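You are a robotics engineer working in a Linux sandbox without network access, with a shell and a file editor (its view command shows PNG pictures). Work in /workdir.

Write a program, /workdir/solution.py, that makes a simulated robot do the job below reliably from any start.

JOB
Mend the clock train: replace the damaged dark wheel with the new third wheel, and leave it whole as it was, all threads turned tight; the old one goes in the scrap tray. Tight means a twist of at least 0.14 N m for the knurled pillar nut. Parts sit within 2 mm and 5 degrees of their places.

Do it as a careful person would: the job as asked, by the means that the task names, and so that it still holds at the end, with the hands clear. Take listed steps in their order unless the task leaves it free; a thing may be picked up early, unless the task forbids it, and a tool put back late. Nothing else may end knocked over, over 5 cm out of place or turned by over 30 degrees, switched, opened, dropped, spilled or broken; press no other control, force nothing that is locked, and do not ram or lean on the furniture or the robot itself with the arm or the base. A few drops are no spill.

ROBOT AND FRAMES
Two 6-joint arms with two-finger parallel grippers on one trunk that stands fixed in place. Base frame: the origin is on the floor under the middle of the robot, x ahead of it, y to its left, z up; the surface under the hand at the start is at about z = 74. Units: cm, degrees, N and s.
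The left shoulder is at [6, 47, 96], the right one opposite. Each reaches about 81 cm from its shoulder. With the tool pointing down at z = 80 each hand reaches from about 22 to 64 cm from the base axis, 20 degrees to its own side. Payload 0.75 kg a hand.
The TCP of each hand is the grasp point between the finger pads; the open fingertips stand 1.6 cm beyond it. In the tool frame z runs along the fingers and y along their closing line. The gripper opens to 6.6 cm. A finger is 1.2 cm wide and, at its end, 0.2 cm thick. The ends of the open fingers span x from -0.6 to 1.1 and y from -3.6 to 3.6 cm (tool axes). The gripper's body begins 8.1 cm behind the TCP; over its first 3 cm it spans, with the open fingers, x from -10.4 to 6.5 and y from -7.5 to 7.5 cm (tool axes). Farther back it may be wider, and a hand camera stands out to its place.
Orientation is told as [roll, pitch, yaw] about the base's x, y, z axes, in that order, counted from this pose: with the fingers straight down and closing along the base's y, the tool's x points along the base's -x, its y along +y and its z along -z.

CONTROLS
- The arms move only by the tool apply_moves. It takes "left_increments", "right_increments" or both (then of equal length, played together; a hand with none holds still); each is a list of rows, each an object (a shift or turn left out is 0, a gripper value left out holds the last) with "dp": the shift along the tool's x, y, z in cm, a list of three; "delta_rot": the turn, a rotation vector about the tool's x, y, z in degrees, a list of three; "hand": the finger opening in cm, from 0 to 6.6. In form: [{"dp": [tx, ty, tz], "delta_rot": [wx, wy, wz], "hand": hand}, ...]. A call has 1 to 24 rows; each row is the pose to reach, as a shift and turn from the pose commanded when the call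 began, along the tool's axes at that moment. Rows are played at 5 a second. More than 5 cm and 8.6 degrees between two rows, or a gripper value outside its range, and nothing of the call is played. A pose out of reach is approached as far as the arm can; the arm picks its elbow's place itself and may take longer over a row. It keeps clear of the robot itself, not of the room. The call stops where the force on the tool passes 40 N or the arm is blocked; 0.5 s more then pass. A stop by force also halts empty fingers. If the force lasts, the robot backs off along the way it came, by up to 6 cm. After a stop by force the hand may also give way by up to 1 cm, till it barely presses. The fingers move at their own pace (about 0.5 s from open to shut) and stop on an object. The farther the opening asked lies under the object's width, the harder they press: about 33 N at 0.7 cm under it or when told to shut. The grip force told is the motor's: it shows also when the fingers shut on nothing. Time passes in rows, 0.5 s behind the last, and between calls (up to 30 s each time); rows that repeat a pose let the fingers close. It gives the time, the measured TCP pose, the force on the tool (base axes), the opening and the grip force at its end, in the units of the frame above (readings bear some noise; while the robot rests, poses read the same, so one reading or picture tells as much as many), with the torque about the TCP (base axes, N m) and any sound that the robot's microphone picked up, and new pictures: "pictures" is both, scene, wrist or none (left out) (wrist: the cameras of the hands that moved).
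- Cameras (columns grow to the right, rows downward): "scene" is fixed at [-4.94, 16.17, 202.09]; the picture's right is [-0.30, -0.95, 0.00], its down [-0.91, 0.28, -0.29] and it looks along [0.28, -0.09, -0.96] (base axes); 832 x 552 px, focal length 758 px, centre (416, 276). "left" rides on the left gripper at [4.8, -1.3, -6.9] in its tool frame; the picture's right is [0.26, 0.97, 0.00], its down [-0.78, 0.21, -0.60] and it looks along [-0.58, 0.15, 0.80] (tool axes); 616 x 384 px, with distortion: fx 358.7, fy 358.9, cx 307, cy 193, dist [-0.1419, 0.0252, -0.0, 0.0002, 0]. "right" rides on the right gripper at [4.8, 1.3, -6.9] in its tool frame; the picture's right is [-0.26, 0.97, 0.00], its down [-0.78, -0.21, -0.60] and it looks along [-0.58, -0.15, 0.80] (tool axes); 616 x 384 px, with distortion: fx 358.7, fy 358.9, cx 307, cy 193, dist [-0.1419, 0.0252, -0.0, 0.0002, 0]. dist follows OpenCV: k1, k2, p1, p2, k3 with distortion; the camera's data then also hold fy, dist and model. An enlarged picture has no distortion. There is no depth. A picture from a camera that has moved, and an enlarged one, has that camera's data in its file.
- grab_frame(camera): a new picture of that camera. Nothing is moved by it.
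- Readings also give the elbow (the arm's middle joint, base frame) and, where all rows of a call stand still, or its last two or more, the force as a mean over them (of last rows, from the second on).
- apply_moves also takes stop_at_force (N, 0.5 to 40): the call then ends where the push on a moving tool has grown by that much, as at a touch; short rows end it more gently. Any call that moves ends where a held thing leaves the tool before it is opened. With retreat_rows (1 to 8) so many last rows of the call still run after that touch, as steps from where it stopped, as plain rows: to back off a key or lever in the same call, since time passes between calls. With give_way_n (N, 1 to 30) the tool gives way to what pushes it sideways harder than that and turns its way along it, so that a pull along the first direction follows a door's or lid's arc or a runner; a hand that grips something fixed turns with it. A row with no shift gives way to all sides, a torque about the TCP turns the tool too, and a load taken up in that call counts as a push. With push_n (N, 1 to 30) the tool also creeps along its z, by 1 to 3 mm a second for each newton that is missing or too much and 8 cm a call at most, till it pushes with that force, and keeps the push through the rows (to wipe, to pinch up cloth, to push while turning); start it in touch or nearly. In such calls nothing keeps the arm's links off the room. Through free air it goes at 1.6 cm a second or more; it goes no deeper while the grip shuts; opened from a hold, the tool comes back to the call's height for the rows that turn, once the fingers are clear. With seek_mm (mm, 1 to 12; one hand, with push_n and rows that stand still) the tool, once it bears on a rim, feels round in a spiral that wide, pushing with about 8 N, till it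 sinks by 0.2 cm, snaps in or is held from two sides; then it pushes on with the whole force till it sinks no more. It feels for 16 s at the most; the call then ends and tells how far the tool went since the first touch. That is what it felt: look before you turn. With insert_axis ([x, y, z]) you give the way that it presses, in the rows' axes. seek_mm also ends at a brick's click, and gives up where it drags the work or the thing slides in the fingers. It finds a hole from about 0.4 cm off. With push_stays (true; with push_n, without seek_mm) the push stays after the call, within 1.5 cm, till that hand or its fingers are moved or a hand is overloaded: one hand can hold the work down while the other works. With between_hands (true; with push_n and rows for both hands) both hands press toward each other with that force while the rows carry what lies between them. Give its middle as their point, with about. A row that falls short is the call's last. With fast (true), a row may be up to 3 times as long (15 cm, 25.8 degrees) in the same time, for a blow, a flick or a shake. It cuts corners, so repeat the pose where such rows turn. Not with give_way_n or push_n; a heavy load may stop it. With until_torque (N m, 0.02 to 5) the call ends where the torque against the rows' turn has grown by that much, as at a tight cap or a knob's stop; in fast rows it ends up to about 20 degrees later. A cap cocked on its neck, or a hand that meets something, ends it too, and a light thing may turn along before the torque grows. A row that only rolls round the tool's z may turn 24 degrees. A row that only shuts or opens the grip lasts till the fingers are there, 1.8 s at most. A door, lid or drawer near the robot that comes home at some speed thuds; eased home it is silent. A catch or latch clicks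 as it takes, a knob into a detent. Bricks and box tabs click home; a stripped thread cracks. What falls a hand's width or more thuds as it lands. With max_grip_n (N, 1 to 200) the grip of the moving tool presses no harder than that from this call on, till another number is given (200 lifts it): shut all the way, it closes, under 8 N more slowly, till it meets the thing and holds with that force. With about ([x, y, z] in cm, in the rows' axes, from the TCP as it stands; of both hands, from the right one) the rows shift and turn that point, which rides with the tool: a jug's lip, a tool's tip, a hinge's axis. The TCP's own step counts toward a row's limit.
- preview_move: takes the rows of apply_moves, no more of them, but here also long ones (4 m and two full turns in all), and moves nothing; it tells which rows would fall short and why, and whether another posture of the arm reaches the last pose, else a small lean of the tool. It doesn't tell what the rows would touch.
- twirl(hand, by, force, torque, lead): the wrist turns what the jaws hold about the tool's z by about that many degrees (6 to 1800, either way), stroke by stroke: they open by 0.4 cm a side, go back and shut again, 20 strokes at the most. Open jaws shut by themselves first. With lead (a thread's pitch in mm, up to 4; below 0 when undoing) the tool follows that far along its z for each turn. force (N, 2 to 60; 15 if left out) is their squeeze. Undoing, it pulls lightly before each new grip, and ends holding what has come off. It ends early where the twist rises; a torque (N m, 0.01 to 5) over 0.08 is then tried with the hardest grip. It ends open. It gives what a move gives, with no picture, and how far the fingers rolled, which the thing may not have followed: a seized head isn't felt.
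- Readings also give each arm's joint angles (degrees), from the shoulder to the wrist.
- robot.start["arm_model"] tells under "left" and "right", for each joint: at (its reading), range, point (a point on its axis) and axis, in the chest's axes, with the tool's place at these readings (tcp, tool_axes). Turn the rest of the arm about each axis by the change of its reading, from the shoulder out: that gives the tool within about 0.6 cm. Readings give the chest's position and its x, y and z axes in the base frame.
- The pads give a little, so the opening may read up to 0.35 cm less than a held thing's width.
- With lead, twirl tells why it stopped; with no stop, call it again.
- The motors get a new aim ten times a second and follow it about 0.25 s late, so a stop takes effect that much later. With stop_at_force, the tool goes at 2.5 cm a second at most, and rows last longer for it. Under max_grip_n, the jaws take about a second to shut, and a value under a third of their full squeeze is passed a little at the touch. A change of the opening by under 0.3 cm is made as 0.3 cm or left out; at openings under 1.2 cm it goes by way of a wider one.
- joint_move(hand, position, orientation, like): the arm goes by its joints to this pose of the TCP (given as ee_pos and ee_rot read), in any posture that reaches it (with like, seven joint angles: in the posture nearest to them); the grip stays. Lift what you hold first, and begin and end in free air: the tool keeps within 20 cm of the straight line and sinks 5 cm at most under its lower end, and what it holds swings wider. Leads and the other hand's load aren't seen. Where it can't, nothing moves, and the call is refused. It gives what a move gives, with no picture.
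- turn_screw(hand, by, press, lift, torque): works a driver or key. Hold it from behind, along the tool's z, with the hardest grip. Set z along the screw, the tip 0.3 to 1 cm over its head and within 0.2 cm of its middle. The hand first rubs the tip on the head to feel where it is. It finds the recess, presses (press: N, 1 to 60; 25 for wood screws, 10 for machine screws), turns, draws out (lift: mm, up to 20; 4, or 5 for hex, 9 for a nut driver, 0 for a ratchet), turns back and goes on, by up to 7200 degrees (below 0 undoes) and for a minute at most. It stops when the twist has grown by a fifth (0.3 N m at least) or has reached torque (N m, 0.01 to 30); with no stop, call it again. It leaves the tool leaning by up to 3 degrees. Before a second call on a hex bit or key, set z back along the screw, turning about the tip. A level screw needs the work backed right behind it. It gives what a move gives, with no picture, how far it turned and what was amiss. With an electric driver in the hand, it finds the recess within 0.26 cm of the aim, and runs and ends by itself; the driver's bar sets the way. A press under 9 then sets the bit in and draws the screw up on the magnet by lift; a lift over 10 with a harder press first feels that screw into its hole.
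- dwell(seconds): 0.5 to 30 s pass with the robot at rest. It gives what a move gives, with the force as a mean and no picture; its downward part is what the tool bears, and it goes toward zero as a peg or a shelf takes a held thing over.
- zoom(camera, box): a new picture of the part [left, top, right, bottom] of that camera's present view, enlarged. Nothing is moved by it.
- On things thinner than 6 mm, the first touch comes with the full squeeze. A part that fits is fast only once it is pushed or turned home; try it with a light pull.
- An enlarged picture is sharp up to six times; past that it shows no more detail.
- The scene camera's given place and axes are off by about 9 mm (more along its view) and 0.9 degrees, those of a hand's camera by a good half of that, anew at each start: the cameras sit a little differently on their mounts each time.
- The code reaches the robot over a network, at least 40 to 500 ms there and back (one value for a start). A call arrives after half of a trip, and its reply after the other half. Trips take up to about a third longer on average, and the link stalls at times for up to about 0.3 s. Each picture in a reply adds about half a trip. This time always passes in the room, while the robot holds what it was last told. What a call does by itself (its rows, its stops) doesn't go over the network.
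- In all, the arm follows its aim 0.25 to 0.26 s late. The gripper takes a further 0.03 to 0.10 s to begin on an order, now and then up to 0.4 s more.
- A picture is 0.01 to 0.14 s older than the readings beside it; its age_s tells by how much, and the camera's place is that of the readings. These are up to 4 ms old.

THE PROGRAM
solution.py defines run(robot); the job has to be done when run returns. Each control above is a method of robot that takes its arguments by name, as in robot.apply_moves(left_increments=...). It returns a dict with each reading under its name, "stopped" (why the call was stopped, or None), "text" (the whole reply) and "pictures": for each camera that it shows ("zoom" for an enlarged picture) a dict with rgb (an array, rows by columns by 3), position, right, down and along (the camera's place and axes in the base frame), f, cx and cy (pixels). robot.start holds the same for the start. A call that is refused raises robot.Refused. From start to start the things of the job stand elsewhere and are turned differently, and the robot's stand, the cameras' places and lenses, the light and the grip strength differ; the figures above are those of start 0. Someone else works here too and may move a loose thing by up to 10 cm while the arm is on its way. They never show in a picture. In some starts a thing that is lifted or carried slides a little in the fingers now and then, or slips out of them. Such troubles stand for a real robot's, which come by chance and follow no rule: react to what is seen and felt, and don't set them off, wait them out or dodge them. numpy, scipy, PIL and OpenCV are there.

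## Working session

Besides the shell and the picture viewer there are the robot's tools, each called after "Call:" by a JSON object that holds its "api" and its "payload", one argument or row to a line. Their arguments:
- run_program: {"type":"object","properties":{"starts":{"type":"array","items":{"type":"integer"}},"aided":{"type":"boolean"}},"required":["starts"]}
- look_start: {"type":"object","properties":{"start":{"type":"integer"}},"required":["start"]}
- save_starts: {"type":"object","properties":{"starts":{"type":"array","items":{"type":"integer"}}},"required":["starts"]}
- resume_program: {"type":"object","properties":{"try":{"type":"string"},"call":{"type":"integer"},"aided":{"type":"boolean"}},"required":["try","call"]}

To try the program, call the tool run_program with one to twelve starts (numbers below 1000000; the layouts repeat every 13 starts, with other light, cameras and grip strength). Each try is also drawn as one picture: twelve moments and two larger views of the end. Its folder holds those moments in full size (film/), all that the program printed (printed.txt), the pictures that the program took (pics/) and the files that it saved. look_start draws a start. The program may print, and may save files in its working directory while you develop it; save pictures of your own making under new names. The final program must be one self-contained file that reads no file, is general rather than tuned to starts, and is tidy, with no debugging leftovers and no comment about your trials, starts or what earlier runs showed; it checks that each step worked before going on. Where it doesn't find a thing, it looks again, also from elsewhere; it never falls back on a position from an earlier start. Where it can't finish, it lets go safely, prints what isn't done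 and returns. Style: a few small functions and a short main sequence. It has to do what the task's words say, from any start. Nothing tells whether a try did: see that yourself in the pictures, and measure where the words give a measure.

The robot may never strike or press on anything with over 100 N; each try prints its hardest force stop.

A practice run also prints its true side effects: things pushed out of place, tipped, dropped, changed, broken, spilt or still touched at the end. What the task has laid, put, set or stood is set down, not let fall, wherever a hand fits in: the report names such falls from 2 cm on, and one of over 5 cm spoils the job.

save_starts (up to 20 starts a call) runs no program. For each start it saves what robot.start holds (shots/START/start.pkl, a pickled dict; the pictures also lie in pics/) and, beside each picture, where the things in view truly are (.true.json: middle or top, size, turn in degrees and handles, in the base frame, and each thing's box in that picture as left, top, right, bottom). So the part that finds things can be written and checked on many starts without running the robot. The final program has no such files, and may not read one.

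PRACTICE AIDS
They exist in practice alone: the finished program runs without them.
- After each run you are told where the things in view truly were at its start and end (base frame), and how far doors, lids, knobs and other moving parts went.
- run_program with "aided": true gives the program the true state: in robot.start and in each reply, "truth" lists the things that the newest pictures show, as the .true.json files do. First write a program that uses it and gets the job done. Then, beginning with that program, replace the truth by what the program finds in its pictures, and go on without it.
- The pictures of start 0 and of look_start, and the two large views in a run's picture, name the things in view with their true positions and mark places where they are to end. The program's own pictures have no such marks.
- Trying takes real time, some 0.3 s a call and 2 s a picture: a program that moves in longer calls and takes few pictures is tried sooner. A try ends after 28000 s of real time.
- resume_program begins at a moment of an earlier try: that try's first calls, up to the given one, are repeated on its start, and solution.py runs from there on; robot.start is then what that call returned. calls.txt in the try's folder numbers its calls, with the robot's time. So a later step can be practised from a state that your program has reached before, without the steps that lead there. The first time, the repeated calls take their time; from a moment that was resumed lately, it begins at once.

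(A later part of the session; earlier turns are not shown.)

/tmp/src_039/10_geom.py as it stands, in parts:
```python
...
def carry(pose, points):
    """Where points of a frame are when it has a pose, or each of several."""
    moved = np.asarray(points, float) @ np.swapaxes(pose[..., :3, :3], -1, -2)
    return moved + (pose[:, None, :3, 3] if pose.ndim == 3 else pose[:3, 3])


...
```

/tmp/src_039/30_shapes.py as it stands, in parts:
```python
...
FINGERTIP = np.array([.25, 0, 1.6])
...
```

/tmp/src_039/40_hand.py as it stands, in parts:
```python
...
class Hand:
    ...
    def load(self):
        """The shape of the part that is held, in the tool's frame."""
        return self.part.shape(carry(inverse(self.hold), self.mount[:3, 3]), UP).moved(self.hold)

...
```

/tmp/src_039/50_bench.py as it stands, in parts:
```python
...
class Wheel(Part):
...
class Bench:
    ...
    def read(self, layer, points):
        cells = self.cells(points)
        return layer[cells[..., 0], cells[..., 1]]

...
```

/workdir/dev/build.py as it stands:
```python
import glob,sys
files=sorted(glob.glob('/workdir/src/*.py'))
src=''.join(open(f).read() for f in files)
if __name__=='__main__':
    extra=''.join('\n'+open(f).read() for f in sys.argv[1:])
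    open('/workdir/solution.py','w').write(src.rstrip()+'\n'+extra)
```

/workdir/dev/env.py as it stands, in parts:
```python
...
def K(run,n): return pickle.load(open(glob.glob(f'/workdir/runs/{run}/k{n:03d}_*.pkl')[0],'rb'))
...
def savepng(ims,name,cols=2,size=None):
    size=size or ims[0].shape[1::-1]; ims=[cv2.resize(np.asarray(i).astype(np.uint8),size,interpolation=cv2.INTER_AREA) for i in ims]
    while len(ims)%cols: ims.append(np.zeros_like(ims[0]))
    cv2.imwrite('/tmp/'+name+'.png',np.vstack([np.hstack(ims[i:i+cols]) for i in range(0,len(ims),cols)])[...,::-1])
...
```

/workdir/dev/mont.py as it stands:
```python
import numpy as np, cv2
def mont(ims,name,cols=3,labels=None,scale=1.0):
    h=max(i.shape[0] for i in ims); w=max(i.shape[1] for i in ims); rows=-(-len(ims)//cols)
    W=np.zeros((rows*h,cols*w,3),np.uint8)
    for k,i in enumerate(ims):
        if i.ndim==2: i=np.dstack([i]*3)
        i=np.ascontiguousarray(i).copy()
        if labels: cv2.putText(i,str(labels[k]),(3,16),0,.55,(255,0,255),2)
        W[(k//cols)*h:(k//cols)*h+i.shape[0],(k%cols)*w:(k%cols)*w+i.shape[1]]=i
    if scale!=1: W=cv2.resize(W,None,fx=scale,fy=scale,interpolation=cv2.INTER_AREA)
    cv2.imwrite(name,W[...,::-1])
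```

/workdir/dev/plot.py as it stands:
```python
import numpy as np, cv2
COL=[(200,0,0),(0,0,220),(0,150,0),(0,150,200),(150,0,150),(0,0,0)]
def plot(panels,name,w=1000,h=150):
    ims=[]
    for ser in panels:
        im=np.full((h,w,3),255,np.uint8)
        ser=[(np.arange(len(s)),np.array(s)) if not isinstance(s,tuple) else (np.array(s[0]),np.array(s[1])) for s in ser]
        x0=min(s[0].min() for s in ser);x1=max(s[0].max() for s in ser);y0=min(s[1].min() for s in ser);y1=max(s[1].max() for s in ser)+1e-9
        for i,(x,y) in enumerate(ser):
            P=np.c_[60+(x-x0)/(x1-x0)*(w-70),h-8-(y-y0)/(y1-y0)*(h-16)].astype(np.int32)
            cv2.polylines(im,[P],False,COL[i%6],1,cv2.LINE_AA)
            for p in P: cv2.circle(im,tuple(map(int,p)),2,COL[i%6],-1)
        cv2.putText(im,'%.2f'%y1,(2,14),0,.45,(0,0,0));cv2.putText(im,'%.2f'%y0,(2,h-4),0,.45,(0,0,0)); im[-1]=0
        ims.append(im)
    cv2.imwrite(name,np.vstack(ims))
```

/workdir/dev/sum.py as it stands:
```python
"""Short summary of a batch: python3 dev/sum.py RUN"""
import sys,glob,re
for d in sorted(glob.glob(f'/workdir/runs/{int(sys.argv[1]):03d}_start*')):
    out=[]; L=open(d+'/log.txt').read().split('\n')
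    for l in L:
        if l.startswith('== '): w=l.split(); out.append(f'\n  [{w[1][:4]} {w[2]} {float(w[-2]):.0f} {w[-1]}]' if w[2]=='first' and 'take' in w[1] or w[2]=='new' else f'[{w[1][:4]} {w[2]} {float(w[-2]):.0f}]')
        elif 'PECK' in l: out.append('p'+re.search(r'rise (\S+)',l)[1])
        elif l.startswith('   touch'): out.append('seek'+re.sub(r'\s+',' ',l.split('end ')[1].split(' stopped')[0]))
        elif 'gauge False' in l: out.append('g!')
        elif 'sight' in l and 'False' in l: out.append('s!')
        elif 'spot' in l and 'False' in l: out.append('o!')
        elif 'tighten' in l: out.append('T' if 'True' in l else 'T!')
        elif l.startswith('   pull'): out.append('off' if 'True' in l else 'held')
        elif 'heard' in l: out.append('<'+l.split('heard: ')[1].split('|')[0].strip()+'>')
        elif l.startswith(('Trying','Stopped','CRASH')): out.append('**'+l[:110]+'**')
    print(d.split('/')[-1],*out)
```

Call:
{"api": "run_program", "payload": {
  "starts": [31,38,39,41,43,47,54,55,56,57,58,59],
  "aided": true
}}

```text
start 31: the program ran to its end; ended at 378 s after 194 calls; force stops 0; side effects: none; picture: runs/039_start31/film.png
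truly, at the start (base frame, cm): spring barrel middle [38.5, -1.8, 78.9], turned -90.0 degrees; centre wheel middle [38.5, -5.5, 78.9], turned -90.0 degrees; third wheel middle [33.7, 23.4, 75.7], turned 78.0 degrees; escape wheel middle [38.5, -11.6, 78.9], turned -90.0 degrees; train bridge middle [38.5, -6.0, 81.8], turned -90.0 degrees; knurled pillar nut middle [38.5, 2.7, 82.7], turned -90.0 degrees; knurled pillar nut middle [38.5, -14.7, 82.7], turned -90.0 degrees; damaged dark wheel middle [38.5, -8.7, 78.9], turned -90.0 degrees; scrap top [35.5, -26.5, 74.4], turned -90.0 degrees; wheel block middle [36.0, 13.0, 75.0], turned -90.0 degrees; scrap tray middle [35.5, -26.5, 75.2], turned -90.0 degrees; sweep hand middle [25.5, 33.5, 76.1], turned -90.0 degrees; long clock hand middle [25.8, 39.0, 76.0], turned -90.0 degrees
truly, at the end (base frame, cm): spring barrel middle [38.5, -1.8, 78.9], turned -90.0 degrees; centre wheel middle [38.5, -5.5, 78.9], turned -90.0 degrees; third wheel middle [38.5, -8.8, 78.9], turned 12.0 degrees; escape wheel middle [20.9, -27.8, 75.2], turned -154.0 degrees; train bridge middle [27.0, -2.3, 74.2], turned -90.0 degrees; knurled pillar nut middle [47.9, 11.1, 74.7], turned 7.0 degrees; knurled pillar nut middle [28.6, -15.7, 74.7], turned -27.0 degrees; damaged dark wheel middle [31.7, -24.4, 76.2], turned 168.0 degrees; scrap top [35.5, -26.5, 74.4], turned -90.0 degrees; glazed clock bezel middle [42.0, 44.5, 74.7], turned -90.0 degrees; hour stud middle [27.9, 49.8, 76.1], turned -90.0 degrees; wooden clock case middle [42.8, 63.5, 75.1], turned -90.0 degrees; leaflet middle [66.3, 63.5, 87.3], turned -90.0 degrees; short clock hand middle [24.9, 44.5, 76.0], turned -90.0 degrees; hour stud middle [23.5, 49.8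, 76.1], turned -90.0 degrees; long clock hand middle [25.8, 39.0, 76.0], turned -90.0 degrees
Trying again: the escape wheel lies out of reach.
 Trying again: the escape wheel lies out of reach.
 Trying again: the escape wheel lies out of reach.
 Stopped: the escape wheel lies out of reach. Not done: fit the escape wheel, fit the train bridge, fit the second pillar nut, fit the first pillar nut

start 38: the program ran to its end; ended at 458 s after 242 calls; force stops 0; side effects: none; picture: runs/039_start38/film.png
truly, at the start (base frame, cm): spring barrel middle [38.5, 8.2, 78.9], turned -90.0 degrees; centre wheel middle [38.5, 4.5, 78.9], turned -90.0 degrees; third wheel middle [48.9, 17.0, 75.7], turned 48.0 degrees; escape wheel middle [38.5, -1.6, 78.9], turned -90.0 degrees; train bridge middle [38.5, 4.0, 81.8], turned -90.0 degrees; knurled pillar nut middle [38.5, 12.7, 82.7], turned -90.0 degrees; knurled pillar nut middle [38.5, -4.7, 82.7], turned -90.0 degrees; damaged dark wheel middle [38.5, 1.2, 78.9], turned -90.0 degrees; scrap top [35.5, -16.5, 74.4], turned -90.0 degrees; wheel block middle [36.0, 23.0, 75.0], turned -90.0 degrees; scrap tray middle [35.5, -16.5, 75.2], turned -90.0 degrees; leaflet middle [65.9, 5.2, 87.3], turned -97.0 degrees; sweep hand middle [25.5, 43.5, 76.1], turned -90.0 degrees; glazed clock bezel middle [42.0, 54.5, 74.7], turned -90.0 degrees
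truly, at the end (base frame, cm): spring barrel middle [38.5, 8.2, 78.9], turned -90.0 degrees; centre wheel middle [38.5, 4.5, 78.9], turned -90.0 degrees; third wheel middle [38.5, 1.2, 78.9], turned 29.0 degrees; escape wheel middle [20.4, -18.8, 75.2], turned 157.0 degrees; train bridge middle [27.3, 3.4, 74.2], turned -90.0 degrees; knurled pillar nut middle [48.5, 26.1, 74.7], turned 1.0 degrees; knurled pillar nut middle [25.6, -12.7, 74.7], turned -49.0 degrees; damaged dark wheel middle [35.6, -16.4, 76.1], turned -131.0 degrees; scrap top [35.5, -16.5, 74.4], turned -90.0 degrees; glazed clock bezel middle [42.0, 54.5, 74.7], turned -90.0 degrees; long clock hand middle [25.9, 49.0, 76.0], turned -90.0 degrees; sweep hand middle [25.5, 43.5, 76.1], turned -90.0 degrees; short clock hand middle [25.0, 54.5, 76.0], turned -90.0 degrees; hands board middle [25.7, 53.0, 75.0], turned -90.0 degrees; wheel block middle [36.0, 23.0, 75.0], turned -90.0 degrees; wooden clock case middle [42.9, 73.5, 75.1], turned -90.0 degrees
Trying again: the escape wheel lies out of reach.
 Trying again: the escape wheel lies out of reach.
 Trying again: the escape wheel lies out of reach.
 Stopped: the escape wheel lies out of reach. Not done: fit the escape wheel, fit the train bridge, fit the second pillar nut, fit the first pillar nut

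start 39: the program ran to its end; ended at 1296 s after 659 calls; force stops 0; side effects: none; picture: runs/039_start39/film.png
truly, at the start (base frame, cm): spring barrel middle [38.5, 8.2, 78.9], turned -90.0 degrees; centre wheel middle [38.5, 4.5, 78.9], turned -90.0 degrees; third wheel middle [30.8, 16.9, 75.7], turned 88.0 degrees; escape wheel middle [38.5, -1.6, 78.9], turned -90.0 degrees; train bridge middle [38.5, 4.0, 81.8], turned -90.0 degrees; knurled pillar nut middle [38.5, 12.7, 82.7], turned -90.0 degrees; knurled pillar nut middle [38.5, -4.7, 82.7], turned -90.0 degrees; damaged dark wheel middle [38.5, 1.2, 78.9], turned -90.0 degrees; scrap top [35.5, -16.5, 74.4], turned -90.0 degrees; scrap tray middle [35.5, -16.5, 75.2], turned -90.0 degrees; wheel block middle [36.0, 23.0, 75.0], turned -90.0 degrees; leaflet middle [60.8, 6.8, 87.3], turned -101.0 degrees; sweep hand middle [25.5, 43.5, 76.1], turned -90.0 degrees; long clock hand middle [25.9, 49.0, 76.0], turned -90.0 degrees
truly, at the end (base frame, cm): spring barrel middle [38.5, 8.2, 78.9], turned -90.0 degrees; centre wheel middle [38.5, 4.5, 78.9], turned -90.0 degrees; third wheel middle [38.5, 1.2, 78.9], turned 114.0 degrees; escape wheel middle [38.5, -1.6, 78.9], turned 85.0 degrees; train bridge middle [38.5, 4.0, 81.8], turned -90.0 degrees; knurled pillar nut middle [38.5, 12.7, 82.7], turned -29.0 degrees; knurled pillar nut middle [38.5, -4.7, 82.7], turned -27.0 degrees; damaged dark wheel middle [35.6, -16.4, 76.1], turned -159.0 degrees; scrap top [35.5, -16.5, 74.4], turned -90.0 degrees; glazed clock bezel middle [42.0, 54.5, 74.7], turned -90.0 degrees; long clock hand middle [25.9, 49.0, 76.0], turned -90.0 degrees; sweep hand middle [25.5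, 43.5, 76.1], turned -90.0 degrees; short clock hand middle [25.0, 54.5, 76.0], turned -90.0 degrees; hands board middle [25.7, 53.0, 75.0], turned -90.0 degrees; wheel block middle [36.0, 23.0, 75.0], turned -90.0 degrees; wooden clock case middle [42.9, 73.5, 75.1], turned -90.0 degrees
Trying again: the escape wheel could not be picked up.
 Trying again: the escape wheel could not be picked up.

start 41: the program ran to its end; ended at 932 s after 518 calls; force stops 0; side effects: none; picture: runs/039_start41/film.png
truly, at the start (base frame, cm): spring barrel middle [54.2, -7.3, 78.9], turned -135.0 degrees; centre wheel middle [51.6, -9.9, 78.9], turned -135.0 degrees; third wheel middle [50.6, 18.2, 75.7], turned 56.0 degrees; escape wheel middle [47.3, -14.2, 78.9], turned -135.0 degrees; train bridge middle [51.3, -10.3, 81.8], turned -135.0 degrees; knurled pillar nut middle [57.4, -4.1, 82.7], turned -135.0 degrees; knurled pillar nut middle [45.1, -16.4, 82.7], turned -135.0 degrees; damaged dark wheel middle [49.3, -12.2, 78.9], turned -135.0 degrees; scrap top [34.6, -22.6, 74.4], turned -135.0 degrees; scrap tray middle [34.6, -22.6, 75.2], turned -135.0 degrees; wheel block middle [55.7, 10.5, 75.0], turned -129.0 degrees; leaflet middle [72.5, -24.0, 87.3], turned -151.0 degrees
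truly, at the end (base frame, cm): spring barrel middle [54.2, -7.3, 78.9], turned -135.0 degrees; centre wheel middle [51.6, -9.9, 78.9], turned -135.0 degrees; third wheel middle [49.3, -12.2, 78.9], turned -116.0 degrees; escape wheel middle [47.3, -14.2, 78.9], turned 176.0 degrees; train bridge middle [51.3, -10.2, 81.8], turned -135.0 degrees; knurled pillar nut middle [57.4, -4.1, 82.7], turned -36.0 degrees; knurled pillar nut middle [45.1, -16.4, 82.7], turned -71.0 degrees; damaged dark wheel middle [34.8, -22.6, 76.1], turned -90.0 degrees; scrap top [34.6, -22.6, 74.4], turned -135.0 degrees; scrap tray middle [34.6, -22.6, 75.2], turned -135.0 degrees; leaflet middle [72.5, -24.0, 87.3], turned -151.0 degrees

start 43: the program ran to its end; ended at 822 s after 411 calls; force stops 0; side effects: none; picture: runs/039_start43/film.png
truly, at the start (base frame, cm): spring barrel middle [38.5, 8.2, 78.9], turned -90.0 degrees; centre wheel middle [38.5, 4.5, 78.9], turned -90.0 degrees; third wheel middle [28.4, 9.8, 75.7], turned 100.0 degrees; escape wheel middle [38.5, -1.6, 78.9], turned -90.0 degrees; train bridge middle [38.5, 4.0, 81.8], turned -90.0 degrees; knurled pillar nut middle [38.5, 12.7, 82.7], turned -90.0 degrees; knurled pillar nut middle [38.5, -4.7, 82.7], turned -90.0 degrees; damaged dark wheel middle [38.5, 1.2, 78.9], turned -90.0 degrees; scrap top [42.8, -13.3, 74.4], turned -91.0 degrees; scrap tray middle [42.8, -13.3, 75.2], turned -91.0 degrees; wheel block middle [36.0, 23.0, 75.0], turned -90.0 degrees; sweep hand middle [25.5, 43.5, 76.1], turned -90.0 degrees; leaflet middle [66.9, 10.4, 87.3], turned -98.0 degrees
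truly, at the end (base frame, cm): spring barrel middle [38.5, 8.2, 78.9], turned -90.0 degrees; centre wheel middle [38.5, 4.5, 78.9], turned -90.0 degrees; third wheel middle [38.5, 1.2, 78.9], turned 27.0 degrees; escape wheel middle [38.5, -1.6, 78.9], turned -89.0 degrees; train bridge middle [38.5, 4.0, 81.8], turned -90.0 degrees; knurled pillar nut middle [38.5, 12.7, 82.7], turned -34.0 degrees; knurled pillar nut middle [38.5, -4.7, 82.7], turned -92.0 degrees; damaged dark wheel middle [42.8, -13.2, 76.1], turned 151.0 degrees; scrap top [42.8, -13.3, 74.4], turned -91.0 degrees; sweep hand middle [25.5, 43.5, 76.1], turned -90.0 degrees; hands board middle [25.7, 53.0, 75.0], turned -90.0 degrees; wheel block middle [36.0, 23.0, 75.0], turned -90.0 degrees

start 47: the program ran to its end; ended at 963 s after 441 calls; force stops 0; side effects: none; picture: runs/039_start47/film.png
truly, at the start (base frame, cm): spring barrel middle [50.7, -10.8, 78.9], turned -135.0 degrees; centre wheel middle [48.1, -13.5, 78.9], turned -135.0 degrees; third wheel middle [32.9, -16.9, 75.7], turned -64.0 degrees; escape wheel middle [43.8, -17.7, 78.9], turned -135.0 degrees; train bridge middle [47.7, -13.8, 81.8], turned -135.0 degrees; knurled pillar nut middle [53.9, -7.6, 82.7], turned -135.0 degrees; knurled pillar nut middle [41.6, -19.9, 82.7], turned -135.0 degrees; damaged dark wheel middle [45.8, -15.7, 78.9], turned -135.0 degrees; scrap top [31.1, -26.2, 74.4], turned -135.0 degrees; leaflet middle [59.1, -30.3, 87.3], turned -133.0 degrees; scrap tray middle [31.1, -26.2, 75.2], turned -135.0 degrees; wheel block middle [59.4, 1.4, 75.0], turned -135.0 degrees
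truly, at the end (base frame, cm): spring barrel middle [50.7, -10.8, 78.9], turned -135.0 degrees; centre wheel middle [48.1, -13.5, 78.9], turned -135.0 degrees; third wheel middle [45.8, -15.8, 78.9], turned 91.0 degrees; escape wheel middle [43.8, -17.8, 78.9], turned -123.0 degrees; train bridge middle [47.7, -13.8, 81.8], turned -135.0 degrees; knurled pillar nut middle [53.9, -7.6, 82.7], turned -144.0 degrees; knurled pillar nut middle [41.6, -19.9, 82.7], turned -60.0 degrees; damaged dark wheel middle [31.2, -26.3, 76.2], turned -87.0 degrees; scrap top [31.0, -26.3, 74.4], turned -134.0 degrees; leaflet middle [59.1, -30.3, 87.3], turned -133.0 degrees; scrap tray middle [31.0, -26.3, 75.2], turned -134.0 degrees

start 54: the program ran to its end; ended at 1145 s after 565 calls; force stops 0; side effects: none; picture: runs/039_start54/film.png
truly, at the start (base frame, cm): spring barrel middle [54.2, -7.3, 78.9], turned -135.0 degrees; centre wheel middle [51.6, -9.9, 78.9], turned -135.0 degrees; third wheel middle [50.6, 18.2, 75.7], turned 56.0 degrees; escape wheel middle [47.3, -14.2, 78.9], turned -135.0 degrees; train bridge middle [51.3, -10.3, 81.8], turned -135.0 degrees; knurled pillar nut middle [57.4, -4.1, 82.7], turned -135.0 degrees; knurled pillar nut middle [45.1, -16.4, 82.7], turned -135.0 degrees; damaged dark wheel middle [49.3, -12.2, 78.9], turned -135.0 degrees; scrap top [34.6, -22.6, 74.4], turned -135.0 degrees; wheel block middle [55.6, 10.5, 75.0], turned -129.0 degrees; scrap tray middle [34.6, -22.6, 75.2], turned -135.0 degrees
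truly, at the end (base frame, cm): spring barrel middle [54.2, -7.3, 78.9], turned -135.0 degrees; centre wheel middle [51.6, -9.9, 78.9], turned -135.0 degrees; third wheel middle [49.3, -12.2, 78.9], turned -27.0 degrees; escape wheel middle [47.3, -14.2, 78.9], turned -124.0 degrees; train bridge middle [51.3, -10.2, 81.8], turned -135.0 degrees; knurled pillar nut middle [57.4, -4.1, 82.7], turned -171.0 degrees; knurled pillar nut middle [45.1, -16.4, 82.7], turned -85.0 degrees; damaged dark wheel middle [34.7, -22.7, 76.1], turned -91.0 degrees; scrap top [34.6, -22.7, 74.4], turned -135.0 degrees; scrap tray middle [34.6, -22.7, 75.2], turned -135.0 degrees; leaflet middle [72.5, -24.0, 87.3], turned -151.0 degrees
Trying again: the second pillar nut slipped out of the fingers.

start 55: the program ran to its end; ended at 946 s after 563 calls; force stops 0; side effects: none; picture: runs/039_start55/film.png
truly, at the start (base frame, cm): spring barrel middle [54.2, -7.3, 78.9], turned -135.0 degrees; centre wheel middle [51.6, -9.9, 78.9], turned -135.0 degrees; third wheel middle [49.4, 7.2, 75.7], turned -51.0 degrees; escape wheel middle [47.3, -14.2, 78.9], turned -135.0 degrees; train bridge middle [51.3, -10.3, 81.8], turned -135.0 degrees; knurled pillar nut middle [57.4, -4.1, 82.7], turned -135.0 degrees; knurled pillar nut middle [45.1, -16.4, 82.7], turned -135.0 degrees; damaged dark wheel middle [49.3, -12.2, 78.9], turned -135.0 degrees; scrap top [34.6, -22.6, 74.4], turned -135.0 degrees; scrap tray middle [34.6, -22.6, 75.2], turned -135.0 degrees; leaflet middle [69.8, -27.8, 87.3], turned -116.0 degrees
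truly, at the end (base frame, cm): spring barrel middle [54.2, -7.3, 78.9], turned -135.0 degrees; centre wheel middle [51.6, -9.9, 78.9], turned -135.0 degrees; third wheel middle [49.3, -12.2, 78.9], turned 1.0 degrees; escape wheel middle [47.3, -14.2, 78.9], turned -123.0 degrees; train bridge middle [51.2, -10.2, 81.8], turned -135.0 degrees; knurled pillar nut middle [57.4, -4.1, 82.7], turned -47.0 degrees; knurled pillar nut middle [45.1, -16.4, 82.7], turned -65.0 degrees; damaged dark wheel middle [34.7, -22.7, 76.2], turned -89.0 degrees; scrap top [34.6, -22.6, 74.4], turned -135.0 degrees; leaflet middle [69.8, -27.8, 87.3], turned -116.0 degrees; scrap tray middle [34.6, -22.6, 75.2], turned -135.0 degrees

start 56: the program ran to its end; ended at 844 s after 410 calls; force stops 0; side effects: none; picture: runs/039_start56/film.png
truly, at the start (base frame, cm): spring barrel middle [38.5, 8.2, 78.9], turned -90.0 degrees; centre wheel middle [38.5, 4.5, 78.9], turned -90.0 degrees; third wheel middle [28.4, 9.8, 75.7], turned 100.0 degrees; escape wheel middle [38.5, -1.6, 78.9], turned -90.0 degrees; train bridge middle [38.5, 4.0, 81.8], turned -90.0 degrees; knurled pillar nut middle [38.5, 12.7, 82.7], turned -90.0 degrees; knurled pillar nut middle [38.5, -4.7, 82.7], turned -90.0 degrees; damaged dark wheel middle [38.5, 1.2, 78.9], turned -90.0 degrees; scrap top [42.8, -13.3, 74.4], turned -91.0 degrees; scrap tray middle [42.8, -13.3, 75.2], turned -91.0 degrees; wheel block middle [36.0, 23.0, 75.0], turned -90.0 degrees
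truly, at the end (base frame, cm): spring barrel middle [38.5, 8.2, 78.9], turned -90.0 degrees; centre wheel middle [38.5, 4.5, 78.9], turned -90.0 degrees; third wheel middle [38.5, 1.2, 78.9], turned 17.0 degrees; escape wheel middle [38.5, -1.6, 78.9], turned -94.0 degrees; train bridge middle [38.5, 4.0, 81.8], turned -90.0 degrees; knurled pillar nut middle [38.5, 12.7, 82.7], turned -29.0 degrees; knurled pillar nut middle [38.5, -4.7, 82.7], turned -24.0 degrees; damaged dark wheel middle [42.9, -13.1, 76.1], turned 154.0 degrees; scrap top [42.8, -13.3, 74.4], turned -91.0 degrees; glazed clock bezel middle [42.0, 54.5, 74.7], turned -90.0 degrees; hour stud middle [27.9, 59.8, 76.1], turned -90.0 degrees; long clock hand middle [25.9, 49.0, 76.0], turned -90.0 degrees; sweep hand middle [25.5, 43.5, 76.1], turned -90.0 degrees; short clock hand middle [25.0, 54.5, 76.0], turned -90.0 degrees; hands board middle [25.7, 53.0, 75.0], turned -90.0 degrees; hour stud middle [23.5, 59.8, 76.1], turned -90.0 degrees

start 57: the program ran to its end; ended at 1048 s after 467 calls; force stops 0; side effects: none; picture: runs/039_start57/film.png
truly, at the start (base frame, cm): spring barrel middle [38.5, -1.8, 78.9], turned -90.0 degrees; centre wheel middle [38.5, -5.5, 78.9], turned -90.0 degrees; third wheel middle [33.7, 23.4, 75.7], turned 78.0 degrees; escape wheel middle [38.5, -11.6, 78.9], turned -90.0 degrees; train bridge middle [38.5, -6.0, 81.8], turned -90.0 degrees; knurled pillar nut middle [38.5, 2.7, 82.7], turned -90.0 degrees; knurled pillar nut middle [38.5, -14.7, 82.7], turned -90.0 degrees; damaged dark wheel middle [38.5, -8.7, 78.9], turned -90.0 degrees; scrap top [35.5, -26.5, 74.4], turned -90.0 degrees; wheel block middle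 [36.0, 13.0, 75.0], turned -90.0 degrees; sweep hand middle [25.5, 33.5, 76.1], turned -90.0 degrees; scrap tray middle [35.5, -26.5, 75.2], turned -90.0 degrees; long clock hand middle [25.8, 39.0, 76.0], turned -90.0 degrees; hands board middle [25.7, 43.0, 75.0], turned -90.0 degrees; short clock hand middle [24.9, 44.5, 76.0], turned -90.0 degrees; leaflet middle [65.5, -8.2, 87.3], turned -99.0 degrees
truly, at the end (base frame, cm): spring barrel middle [38.5, -1.8, 78.9], turned -90.0 degrees; centre wheel middle [38.5, -5.5, 78.9], turned -90.0 degrees; third wheel middle [38.5, -8.8, 78.9], turned 146.0 degrees; escape wheel middle [38.5, -11.6, 78.9], turned 101.0 degrees; train bridge middle [38.5, -6.0, 81.8], turned -90.0 degrees; knurled pillar nut middle [38.5, 2.7, 82.7], turned -44.0 degrees; knurled pillar nut middle [38.5, -14.7, 82.7], turned -27.0 degrees; damaged dark wheel middle [35.5, -23.7, 76.1], turned 131.0 degrees; scrap top [35.5, -26.5, 74.4], turned -90.0 degrees; glazed clock bezel middle [42.0, 44.5, 74.7], turned -90.0 degrees; leaflet middle [66.3, 63.5, 87.3], turned -90.0 degrees; hour stud middle [27.9, 49.8, 76.1], turned -90.0 degrees; wooden clock case middle [42.8, 63.5, 75.1], turned -90.0 degrees; hour stud middle [23.5, 49.8, 76.1], turned -90.0 degrees; short clock hand middle [24.9, 44.5, 76.0], turned -90.0 degrees; long clock hand middle [25.8, 39.0, 76.0], turned -90.0 degrees
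Trying again: the new wheel slipped out of the fingers.
 Trying again: the escape wheel lies out of reach.

start 58: the program ran to its end; ended at 1101 s after 623 calls; force stops 0; side effects: none; picture: runs/039_start58/film.png
truly, at the start (base frame, cm): spring barrel middle [38.5, 8.2, 78.9], turned -90.0 degrees; centre wheel middle [38.5, 4.5, 78.9], turned -90.0 degrees; third wheel middle [47.5, 6.8, 75.7], turned -34.0 degrees; escape wheel middle [38.5, -1.6, 78.9], turned -90.0 degrees; train bridge middle [38.5, 4.0, 81.8], turned -90.0 degrees; knurled pillar nut middle [38.5, 12.7, 82.7], turned -90.0 degrees; knurled pillar nut middle [38.5, -4.7, 82.7], turned -90.0 degrees; damaged dark wheel middle [38.5, 1.2, 78.9], turned -90.0 degrees; scrap top [35.5, -16.5, 74.4], turned -90.0 degrees; wheel block middle [36.0, 23.0, 75.0], turned -90.0 degrees; scrap tray middle [35.5, -16.5, 75.2], turned -90.0 degrees; leaflet middle [67.4, 8.0, 87.3], turned -86.0 degrees; sweep hand middle [25.5, 43.5, 76.1], turned -90.0 degrees; long clock hand middle [25.9, 49.0, 76.0], turned -90.0 degrees
truly, at the end (base frame, cm): spring barrel middle [38.5, 8.2, 78.9], turned -90.0 degrees; centre wheel middle [38.5, 4.5, 78.9], turned -90.0 degrees; third wheel middle [38.5, 1.3, 78.9], turned 32.0 degrees; escape wheel middle [38.5, -1.6, 78.9], turned 34.0 degrees; train bridge middle [38.5, 4.0, 81.8], turned -90.0 degrees; knurled pillar nut middle [38.5, 12.7, 82.7], turned -28.0 degrees; knurled pillar nut middle [38.5, -4.7, 82.7], turned -25.0 degrees; damaged dark wheel middle [35.6, -16.3, 76.1], turned -131.0 degrees; scrap top [35.5, -16.5, 74.4], turned -90.0 degrees; glazed clock bezel middle [42.0, 54.5, 74.7], turned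 -90.0 degrees; long clock hand middle [25.9, 49.0, 76.0], turned -90.0 degrees; sweep hand middle [25.5, 43.5, 76.1], turned -90.0 degrees; hands board middle [25.7, 53.0, 75.0], turned -90.0 degrees; wheel block middle [36.0, 23.0, 75.0], turned -90.0 degrees; leaflet middle [66.4, 73.5, 87.3], turned -90.0 degrees

start 59: the program ran to its end; ended at 965 s after 432 calls; force stops 0; side effects: none; picture: runs/039_start59/film.png
truly, at the start (base frame, cm): spring barrel middle [50.7, -10.8, 78.9], turned -135.0 degrees; centre wheel middle [48.1, -13.5, 78.9], turned -135.0 degrees; third wheel middle [42.4, -2.4, 75.7], turned -130.0 degrees; escape wheel middle [43.8, -17.8, 78.9], turned -135.0 degrees; train bridge middle [47.7, -13.8, 81.8], turned -135.0 degrees; knurled pillar nut middle [53.9, -7.6, 82.7], turned -135.0 degrees; knurled pillar nut middle [41.6, -19.9, 82.7], turned -135.0 degrees; damaged dark wheel middle [45.8, -15.8, 78.9], turned -135.0 degrees; scrap top [36.9, -27.3, 74.4], turned 47.0 degrees; wheel block middle [59.4, 1.4, 75.0], turned -135.0 degrees; scrap tray middle [36.9, -27.3, 75.2], turned 47.0 degrees; sweep hand middle [66.5, 23.3, 76.1], turned -135.0 degrees
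truly, at the end (base frame, cm): spring barrel middle [50.7, -10.8, 78.9], turned -135.0 degrees; centre wheel middle [48.1, -13.5, 78.9], turned -135.0 degrees; third wheel middle [45.8, -15.8, 78.9], turned 13.0 degrees; escape wheel middle [43.8, -17.8, 78.9], turned 104.0 degrees; train bridge middle [47.7, -13.8, 81.8], turned -135.0 degrees; knurled pillar nut middle [53.9, -7.6, 82.7], turned -97.0 degrees; knurled pillar nut middle [41.6, -19.9, 82.7], turned -94.0 degrees; damaged dark wheel middle [37.2, -27.3, 76.2], turned 135.0 degrees; scrap top [36.9, -27.3, 74.4], turned 47.0 degrees; scrap tray middle [36.9, -27.3, 75.2], turned 47.0 degrees; leaflet middle [73.2, -25.6, 87.3], turned -136.0 degrees
```

```bash
cd /workdir; python3 dev/sum.py 39 | cut -c1-520; for s in 31 38 39 57; do echo "--- $s"; awk '/== take_out escape/{f=1} /== scrap/{f=0} f' runs/039_start$s/log.txt | cut -c1-160; done
```

```text
039_start31 
  [take first 27 20:21] off [take second 129] off s! [take train 233] [take escape 258] s! s! s! [scra damaged 289] 
  [fit new 321 20:34] s! s! g! p0.18 [fit escape 359] **Trying again: the escape wheel lies out of reach.** **Trying again: the escape wheel lies out of reach.** **Trying again: the escape wheel lies out of reach.** **Stopped: the escape wheel lies out of reach. Not done: fit the escape wheel, fit the train bridge, fit the sec**
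039_start38 
  [take first 27 20:20] off s! s! s! [take second 128] off s! s! [take train 234] [take escape 264] s! s! s! s! [scra damaged 316] 
  [fit new 352 20:35] g! p0.66 g! p0.18 [fit escape 437] **Trying again: the escape wheel lies out of reach.** o! **Trying again: the escape wheel lies out of reach.** o! **Trying again: the escape wheel lies out of reach.** o! **Stopped: the escape wheel lies out of reach. Not done: fit the escape wheel, fit the train bridge, fit the sec**
039_start39 
  [take first 30 20:20] off s! s! s! [take second 140] off s! [take train 254] [take escape 300] s! s! s! s! [scra damaged 335] o! 
  [fit new 382 20:37] o! o! o! o! g! p0.21 [fit escape 517] s! s! s! s! s! s! s! s! s! s! s! s! s! s! s! s! s! s! s! s! s! s! s! s! s! o! **Trying again: the escape wheel could not be picked up.** s! s! s! s! s! s! s! s! s! s! s! s! s! s! s! s! s! o! s! s! s! s! s! **Trying again: the escape wheel could not be picked up.** s! s! s! g! g! p0.08 [fit train 946] p0.06 [fit second 988] seek[0.05 0. 0.43] dt 7.7 held T [fit first 1130] s! seek[ 0.02 -0.02 0.38] dt 11.3 held T! T
039_start41 
  [take first 24 20:20] s! off [take second 209] off [take train 298] [take escape 321] s! s! s! [scra damaged 345] 
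  [fit new 376 20:36] s! o! s! s! s! s! g! p0.22 [fit escape 490] s! s! g! g! p0.07 [fit train 521] p0.06 [fit second 558] seek[-0.09 -0.01 0.49] dt 18.3 held T [fit first 686] seek[-0.06 -0.02 0.42] dt 18.6 held T
039_start43 
  [take first 27 20:20] off [take second 130] off [take train 238] [take escape 270] s! [scra damaged 304] s! s! s! 
  [fit new 350 20:34] g! p0.22 [fit escape 389] s! s! g! p0.52 g! p0.05 [fit train 468] p0.02 [fit second 509] seek[ 0.06 -0.01 0.24] dt 18.7 held T! T [fit first 672] seek[-0.06 -0.01 0.52] dt 11.1 held T! T
039_start47 
  [take first 29 20:20] s! off [take second 203] off [take train 306] [take escape 335] s! s! s! [scra damaged 368] 
  [fit new 407 20:37] g! p0.07 [fit escape 483] s! s! g! g! p0.61 g! p0.65 g! p0.67 g! p0.04 [fit train 560] p0.01 [fit second 603] seek[-0.07 0.01 0.54] dt 18.9 held T! T [fit first 756] seek[0.15 0.05 0.47] dt 18.9 held T
039_start54 
  [take first 28 20:20] s! off [take second 248] off <thud> **Trying again: the second pillar nut slipped out of the fingers.** o! o! o! [take train 407] [take escape 434] s! s! s! [scra damaged 468] 
  [fit new 504 20:41] s! g! p0.26 [fit escape 580] s! s! s! s! s! s! s! s! s! s! s! g! p0.03 [fit train 700] p0.05 [fit second 744] s! seek[-0.11 -0.03 0.42] dt 18.9 held T [fit first 884] seek[-0.08 0. 0.48] dt 18.9 held T
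039_start55 
  [take first 24 20:21] s! off [take second 231] off s! s! [take train 322] s! s! s! [take escape 345] s! s! s! [scra damaged 374] s! s! s! s! 
  [fit new 430 20:40] s! s! s! g! p0.26 [fit escape 474] s! s! g! p0.68 g! p-0.01 [fit train 518] s! p0.31 p-0.10 [fit second 565] s! seek[-0.16 -0.04 0.65] dt 18.2 held T [fit first 694] seek[ 0.01 -0. 0.47] dt 18.4 held T
039_start56 
  [take first 30 20:21] off [take second 135] off [take train 255] [take escape 290] [scra damaged 333] s! s! 
  [fit new 378 20:36] g! p0.18 [fit escape 418] g! p0.43 g! p0.59 g! p0.56 g! p-0.01 [fit train 498] p0.03 [fit second 545] seek[-0.07 -0.02 0.51] dt 10.7 held T [fit first 691] s! seek[-0.07 -0. 0.56] dt 18.4 held T
039_start57 
  [take first 31 20:21] off [take second 148] off s! s! [take train 264] [take escape 296] s! s! s! [scra damaged 331] 
  [fit new 375 20:36] s! **Trying again: the new wheel slipped out of the fingers.** s! s! s! s! s! s! g! p0.23 [fit escape 488] s! s! s! s! s! s! s! s! g! **Trying again: the escape wheel lies out of reach.** s! s! g! p0.25 [fit train 670] p-0.01 [fit second 727] s! s! seek[ 0.06 -0.02 0.34] dt 19.0 held T [fit first 877] seek[-0.17 0.02 0.49] dt 19.2 held T
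039_start58 
  [take first 29 20:20] off [take second 129] off [take train 235] [take escape 268] [scra damaged 306] 
  [fit new 350 20:34] g! p0.77 g! p0.58 g! p0.59 g! p0.60 g! p0.60 g! p0.55 g! p0.52 g! p0.50 g! p0.53 g! p0.53 s! s! s! s! s! s! g! p0.16 [fit escape 580] s! g! p0.08 [fit train 684] p0.49 p-0.06 [fit second 746] seek[-0.11 -0.03 0.59] dt 18.5 held T [fit first 888] seek[0.08 0.02 0.38] dt 19.0 off seek[0.05 0.02 0.36] dt 18.7 held T
039_start59 
  [take first 29 20:20] held off [take second 222] off [take train 327] [take escape 354] [scra damaged 386] 
  [fit new 425 20:38] g! p0.19 [fit escape 475] g! p0.06 [fit train 518] p0.02 [fit second 565] seek[ 0.12 -0.04 0.21] dt 18.9 held T! T [fit first 723] seek[ 0.19 -0.01 0.22] dt 15.9 held T
--- 31
== take_out escape wheel t 257.8 20:31
  rest r spare 1.25 None  cpu 0.1
  rest r spare 1.25 None  cpu 0.1
  rest r spare 1.25 None  cpu 0.1
  rest l spare 1.25 None  cpu 0.1
  rest l spare 1.25 None  cpu 0.1
  rest r spare 0.5 None  cpu 0.1
  rest r spare 0.5 None  cpu 0.1
  rest r spare 0.5 [ 24.   -28.    75.24] tool tilt 36 slack 19.7 cpu 0.1
  sight k21 r t 264.3 True [ 0.02  0.01 -0.28  0.12 -0.07 -0.02] sup 0.88 n 44 sd [0.11 0.04 0.06]
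  settle True [-0.02  0.08  0.06] [0.11 0.04 0.06] dt 0.0
  sight k22 r t 277.0 False [ 0.02 -0.01  0.06  0.04  0.07  0.03] sup 0.00 n 0 sd [0.18 0.17 0.17]
  gauge True [ 0.1   0.04 -0.16 -0.34  2.34  0.21] at [3.34 0.04 5.77] sup 0.67 n 89 tilt 72.6 err(tool) [-0.01 -0.11  0.05] tilt 69
  rest r spare 1.25 None  cpu 0.1
  rest r spare 0.5 [ 24.   -28.    75.24] tool tilt 34 slack 20.6 cpu 0.1
  sight k23 r t 279.2 False [ 0. -0.  0.  0.  0.  0.] sup 0.00 n 0 sd [0.18 0.17 0.17]
  sight k24 r t 289.0 False [ 0. -0.  0.  0.  0.  0.] sup 0.00 n 0 sd [0.18 0.17 0.17]
  spot k25 escape wheel True [ 20.73 -27.93  75.43] az 120 tilt 72 sup 0.76 n 102 cpu 0.8
CHECKPOINT take_out3 call 136 t 289.0
--- 38
== take_out escape wheel t 264.2 20:31
  rest l spare 1.25 None  cpu 0.0
  rest r spare 1.25 None  cpu 0.0
  rest r spare 1.25 None  cpu 0.0
  rest l spare 1.25 None  cpu 0.1
  rest r spare 1.25 None  cpu 0.0
  rest l spare 1.25 None  cpu 0.0
  rest l spare 0.5 None  cpu 0.0
  rest r spare 0.5 None  cpu 0.0
  rest r spare 0.5 None  cpu 0.0
  rest l spare 0.5 None  cpu 0.0
  rest r spare 0.5 [ 24.   -19.    75.24] tool tilt 36 slack 12.4 cpu 0.1
  sight k21 r t 275.6 True [ 0.18 -0.07 -0.04 -0.02 -0.64 -0.47] sup 1.00 n 129 sd [0.08 0.18 0.06]
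  settle True [ 0.01 -0.1  -0.07] [-0.09  0.55 -0.21] dt 2.0
  sight k22 r t 289.9 False [-0.08 -0.01  0.04  0.08  0.22  0.17] sup 0.00 n 0 sd [0.2  0.2  0.18]
  gauge True [ 0.06 -0.04 -0.03 -0.03  2.62  0.45] at [ 3.14 -0.04  5.92] sup 0.62 n 74 tilt 72.7 err(tool) [ 0.2  -0.06 -0.1 ] tilt 70
  rest r spare 1.25 None  cpu 0.1
  rest r spare 0.5 [ 24.   -19.    75.24] tool tilt 34 slack 13.4 cpu 0.0
  sight k23 r t 292.1 False [-0. -0.  0.  0.  0.  0.] sup 0.00 n 0 sd [0.2  0.19 0.18]
  spot k24 scrap tray True [ 35.97 -16.92  73.  ] az 91 tilt 0 sup 0.82 n 193 cpu 0.1
  spot k25 first pillar nut True [48.   26.16 74.82] az 1 tilt 0 sup 0.69 n 33 cpu 0.1
  spot k26 second pillar nut True [ 25.57 -12.88  74.82] az -0 tilt 0 sup 0.73 n 35 cpu 0.1
  spot k27 train bridge True [27.22  3.12 73.91] az -89 tilt 0 sup 1.00 n 330 cpu 0.6
  spot k28 new wheel True [48.47 17.03 76.53] az -1 tilt 60 sup 0.77 n 99 cpu 0.7
  rest r spare 1.25 None  cpu 0.1
  rest r spare 0.5 [ 24.   -19.    75.24] tool tilt 34 slack 13.4 cpu 0.1
  sight k29 r t 304.6 False [-0. -0.  0.  0.  0.  0.] sup 0.00 n 0 sd [0.2  0.19 0.18]
  sight k30 r t 315.9 False [-0. -0.  0.  0.  0.  0.] sup 0.00 n 0 sd [0.19 0.19 0.18]
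  spot k31 escape wheel True [ 20.29 -18.82  75.17] az -45 tilt 73 sup 0.43 n 55 cpu 0.8
CHECKPOINT take_out3 call 150 t 315.9
--- 39
== take_out escape wheel t 300.1 20:33
  rest l spare 1.25 None  cpu 0.1
  rest r spare 1.25 None  cpu 0.1
  rest r spare 1.25 None  cpu 0.1
  rest l spare 1.25 None  cpu 0.1
  rest l spare 1.25 None  cpu 0.1
  rest r spare 1.25 None  cpu 0.1
  rest l spare 0.5 None  cpu 0.1
  rest r spare 0.5 None  cpu 0.1
  rest r spare 0.5 None  cpu 0.1
  rest l spare 0.5 None  cpu 0.1
  rest l spare 0.5 [25.5  23.   75.24] tool tilt 36 slack 16.7 cpu 0.1
  sight k21 l t 305.2 False [ 0.07 -0.03 -0.09 -0.27 -0.16 -0.22] sup 1.00 n 16 sd [0.12 0.13 0.13]
  settle True [ 0.04 -0.05 -0.07] [-0.13  0.11  0.12] dt 2.2
  sight k22 l t 321.0 False [ 0.01 -0.   -0.01 -0.04 -0.02 -0.03] sup 0.00 n 0 sd [0.21 0.17 0.17]
  gauge True [-0.04 -0.02 -0.05  0.29  1.12 -0.27] at [ 3.08 -0.02  5.82] sup 0.66 n 96 tilt 70.7 err(tool) [-0.02  0.11  0.08] tilt 68
  rest l spare 1.25 None  cpu 0.1
  rest l spare 0.5 [25.5  23.   75.24] tool tilt 35 slack 17.1 cpu 0.1
  sight k23 l t 323.5 False [ 0. -0. -0. -0. -0. -0.] sup 0.00 n 0 sd [0.21 0.17 0.17]
  sight k24 l t 334.7 False [ 0. -0. -0. -0. -0. -0.] sup 0.00 n 0 sd [0.21 0.17 0.17]
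  spot k25 escape wheel True [25.24 22.64 75.14] az -21 tilt 76 sup 0.55 n 86 cpu 0.7
CHECKPOINT take_out3 call 142 t 334.7
--- 57
== take_out escape wheel t 296.1 20:33
  rest r spare 1.25 None  cpu 0.1
  rest r spare 1.25 None  cpu 0.1
  rest r spare 1.25 None  cpu 0.1
  rest l spare 1.25 None  cpu 0.1
  rest l spare 1.25 None  cpu 0.1
  rest r spare 0.5 None  cpu 0.1
  rest r spare 0.5 None  cpu 0.1
  rest r spare 0.5 [ 22.5  -29.5   75.24] tool tilt 36 slack 21.9 cpu 0.1
  sight k21 r t 302.6 True [ 0.21 -0.02 -0.23  0.11 -0.43 -0.6 ] sup 0.78 n 67 sd [0.05 0.02 0.04]
  settle True [0.   0.01 0.  ] [ 0.27 -0.32 -0.21] dt 0.0
  sight k22 r t 316.9 False [-0.    0.01  0.02 -0.08  0.15  0.28] sup 0.00 n 0 sd [0.19 0.17 0.17]
  gauge True [ 0.03  0.04 -0.25 -0.51  2.23  0.46] at [3.16 0.04 5.66] sup 0.70 n 108 tilt 72.3 err(tool) [0.01 0.01 0.06] tilt 69
  rest r spare 1.25 None  cpu 0.1
  rest r spare 0.5 [ 22.5  -29.5   75.24] tool tilt 34 slack 22.8 cpu 0.1
  sight k23 r t 319.7 False [-0.  0.  0. -0.  0.  0.] sup 0.00 n 0 sd [0.19 0.18 0.17]
  sight k24 r t 330.6 False [-0.  0.  0. -0.  0.  0.] sup 0.00 n 0 sd [0.19 0.17 0.17]
  spot k25 escape wheel True [ 22.92 -29.62  75.14] az 58 tilt 73 sup 0.78 n 127 cpu 0.8
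CHECKPOINT take_out3 call 137 t 330.6
```

```bash
cd /workdir; cat > /tmp/d3.py <<'E'
exec(open('/workdir/dev/env.py').read())
def plays(d):
    out=[]
    with open(f'/workdir/runs/{d}/plays.pkl','rb') as f:
        try:
            while 1: out.append(pickle.load(f))
        except EOFError: return out
ims=[]
for r,a,b,t0,t1 in (('039_start31',23,24,279,289),('039_start38',29,30,304,316),('039_start57',23,24,319,331)):
    ims+=[K(r,a)['rgb'],K(r,b)['rgb']]
    print(r)
    for p in plays(r):
        if t0<=p['t']<t1: print('  ',p['t'],p['who'][:2],'tip',carry(p['p1'],FINGERTIP),'F',p['F1'],'gap',p['gap'],'low %.2f'%(carry(p['p1']@p['hold'],Wheel('e','escape',type('M',(),dict(pose=np.eye(4)))).feet)[:,2].min()), 'pivot %.2f'%(p['p1']@p['hold'])[2,3])
savepng(ims,'x',2,(522,324))
E
python3 /tmp/d3.py
```

```text
039_start31
   279.2 ['line', 'sink'] tip [ 24.99 -26.42  76.54] F [0.2 0.  2.1] gap None low 74.63 pivot 74.77
   281.2 ['line', 'sink'] tip [ 25.07 -26.35  76.02] F [-1.2 -1.2  2.3] gap None low 74.11 pivot 74.25
   282.5 ['line', 'sink'] tip [ 25.01 -26.4   75.81] F [0.7 1.3 2.6] gap None low 73.90 pivot 74.04
   283.8 ['line', 'sink'] tip [ 25.   -26.42  75.78] F [-1.8 -1.9  8.6] gap None low 73.88 pivot 74.02
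   285.1 ['relax', 'let_go'] tip [ 25.02 -26.42  75.78] F [0.4 1.1 0.1] gap None low 73.88 pivot 74.02
   286.0 ['grip', 'let_go'] tip [ 25.08 -26.38  75.73] F [ 0.5  0.5 -0.2] gap 3 low 73.82 pivot 73.96
   287.3 ['line', 'lift'] tip [ 25.28 -26.2   79.84] F [-0.2 -0.6 -2.1] gap None low 77.87 pivot 78.01
039_start38
   304.6 ['line', 'sink'] tip [ 24.87 -17.36  76.82] F [-1.9 -3.   1.1] gap None low 74.70 pivot 74.84
   306.8 ['line', 'sink'] tip [ 24.82 -17.45  76.2 ] F [-0.4  0.9  1.7] gap None low 74.08 pivot 74.22
   308.3 ['line', 'sink'] tip [ 24.75 -17.54  75.97] F [-1.2 -0.9  0.9] gap None low 73.86 pivot 74.01
   309.4 ['line', 'sink'] tip [ 24.81 -17.43  75.83] F [-3.2 -4.4  3.1] gap None low 73.71 pivot 73.86
   310.6 ['line', 'sink'] tip [ 24.81 -17.42  75.82] F [1.7 2.7 9.2] gap None low 73.70 pivot 73.85
   311.9 ['relax', 'let_go'] tip [ 24.8  -17.42  75.83] F [-0.6 -0.6  0.1] gap None low 73.71 pivot 73.86
   312.8 ['grip', 'let_go'] tip [ 24.81 -17.4   75.84] F [-0.4 -1.1 -0.1] gap 3 low 73.72 pivot 73.86
   314.1 ['line', 'lift'] tip [ 24.89 -17.25  79.98] F [ 0.5 -1.2 -2. ] gap None low 77.85 pivot 77.99
   315.9 ['travel', 'come_over'] tip [38.3   1.12 83.86] F [0.1 1.4 1.9] gap 1.6 low 78.68 pivot 78.70
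039_start57
   319.7 ['line', 'sink'] tip [ 23.37 -28.12  76.48] F [-0.5  1.4  0.3] gap None low 74.60 pivot 74.74
   322.5 ['line', 'sink'] tip [ 23.47 -28.1   75.99] F [-2.5 -3.6  1.5] gap None low 74.13 pivot 74.27
   324.1 ['line', 'sink'] tip [ 23.46 -28.08  75.74] F [0.9 1.1 6. ] gap None low 73.85 pivot 73.99
   325.8 ['relax', 'let_go'] tip [ 23.47 -28.09  75.74] F [-0.1  1.  -0.4] gap None low 73.85 pivot 73.99
   326.9 ['grip', 'let_go'] tip [ 23.49 -28.07  75.75] F [ 0.  -0.3 -1.2] gap 3 low 73.86 pivot 74.00
   328.5 ['line', 'lift'] tip [ 23.72 -27.95  80.02] F [ 0.3 -0.6 -2.5] gap None low 78.10 pivot 78.24
   330.6 ['travel', 'come_over'] tip [ 37.16 -10.96  84.02] F [0.2 0.  1. ] gap 1.6 low 79.06 pivot 79.08
```

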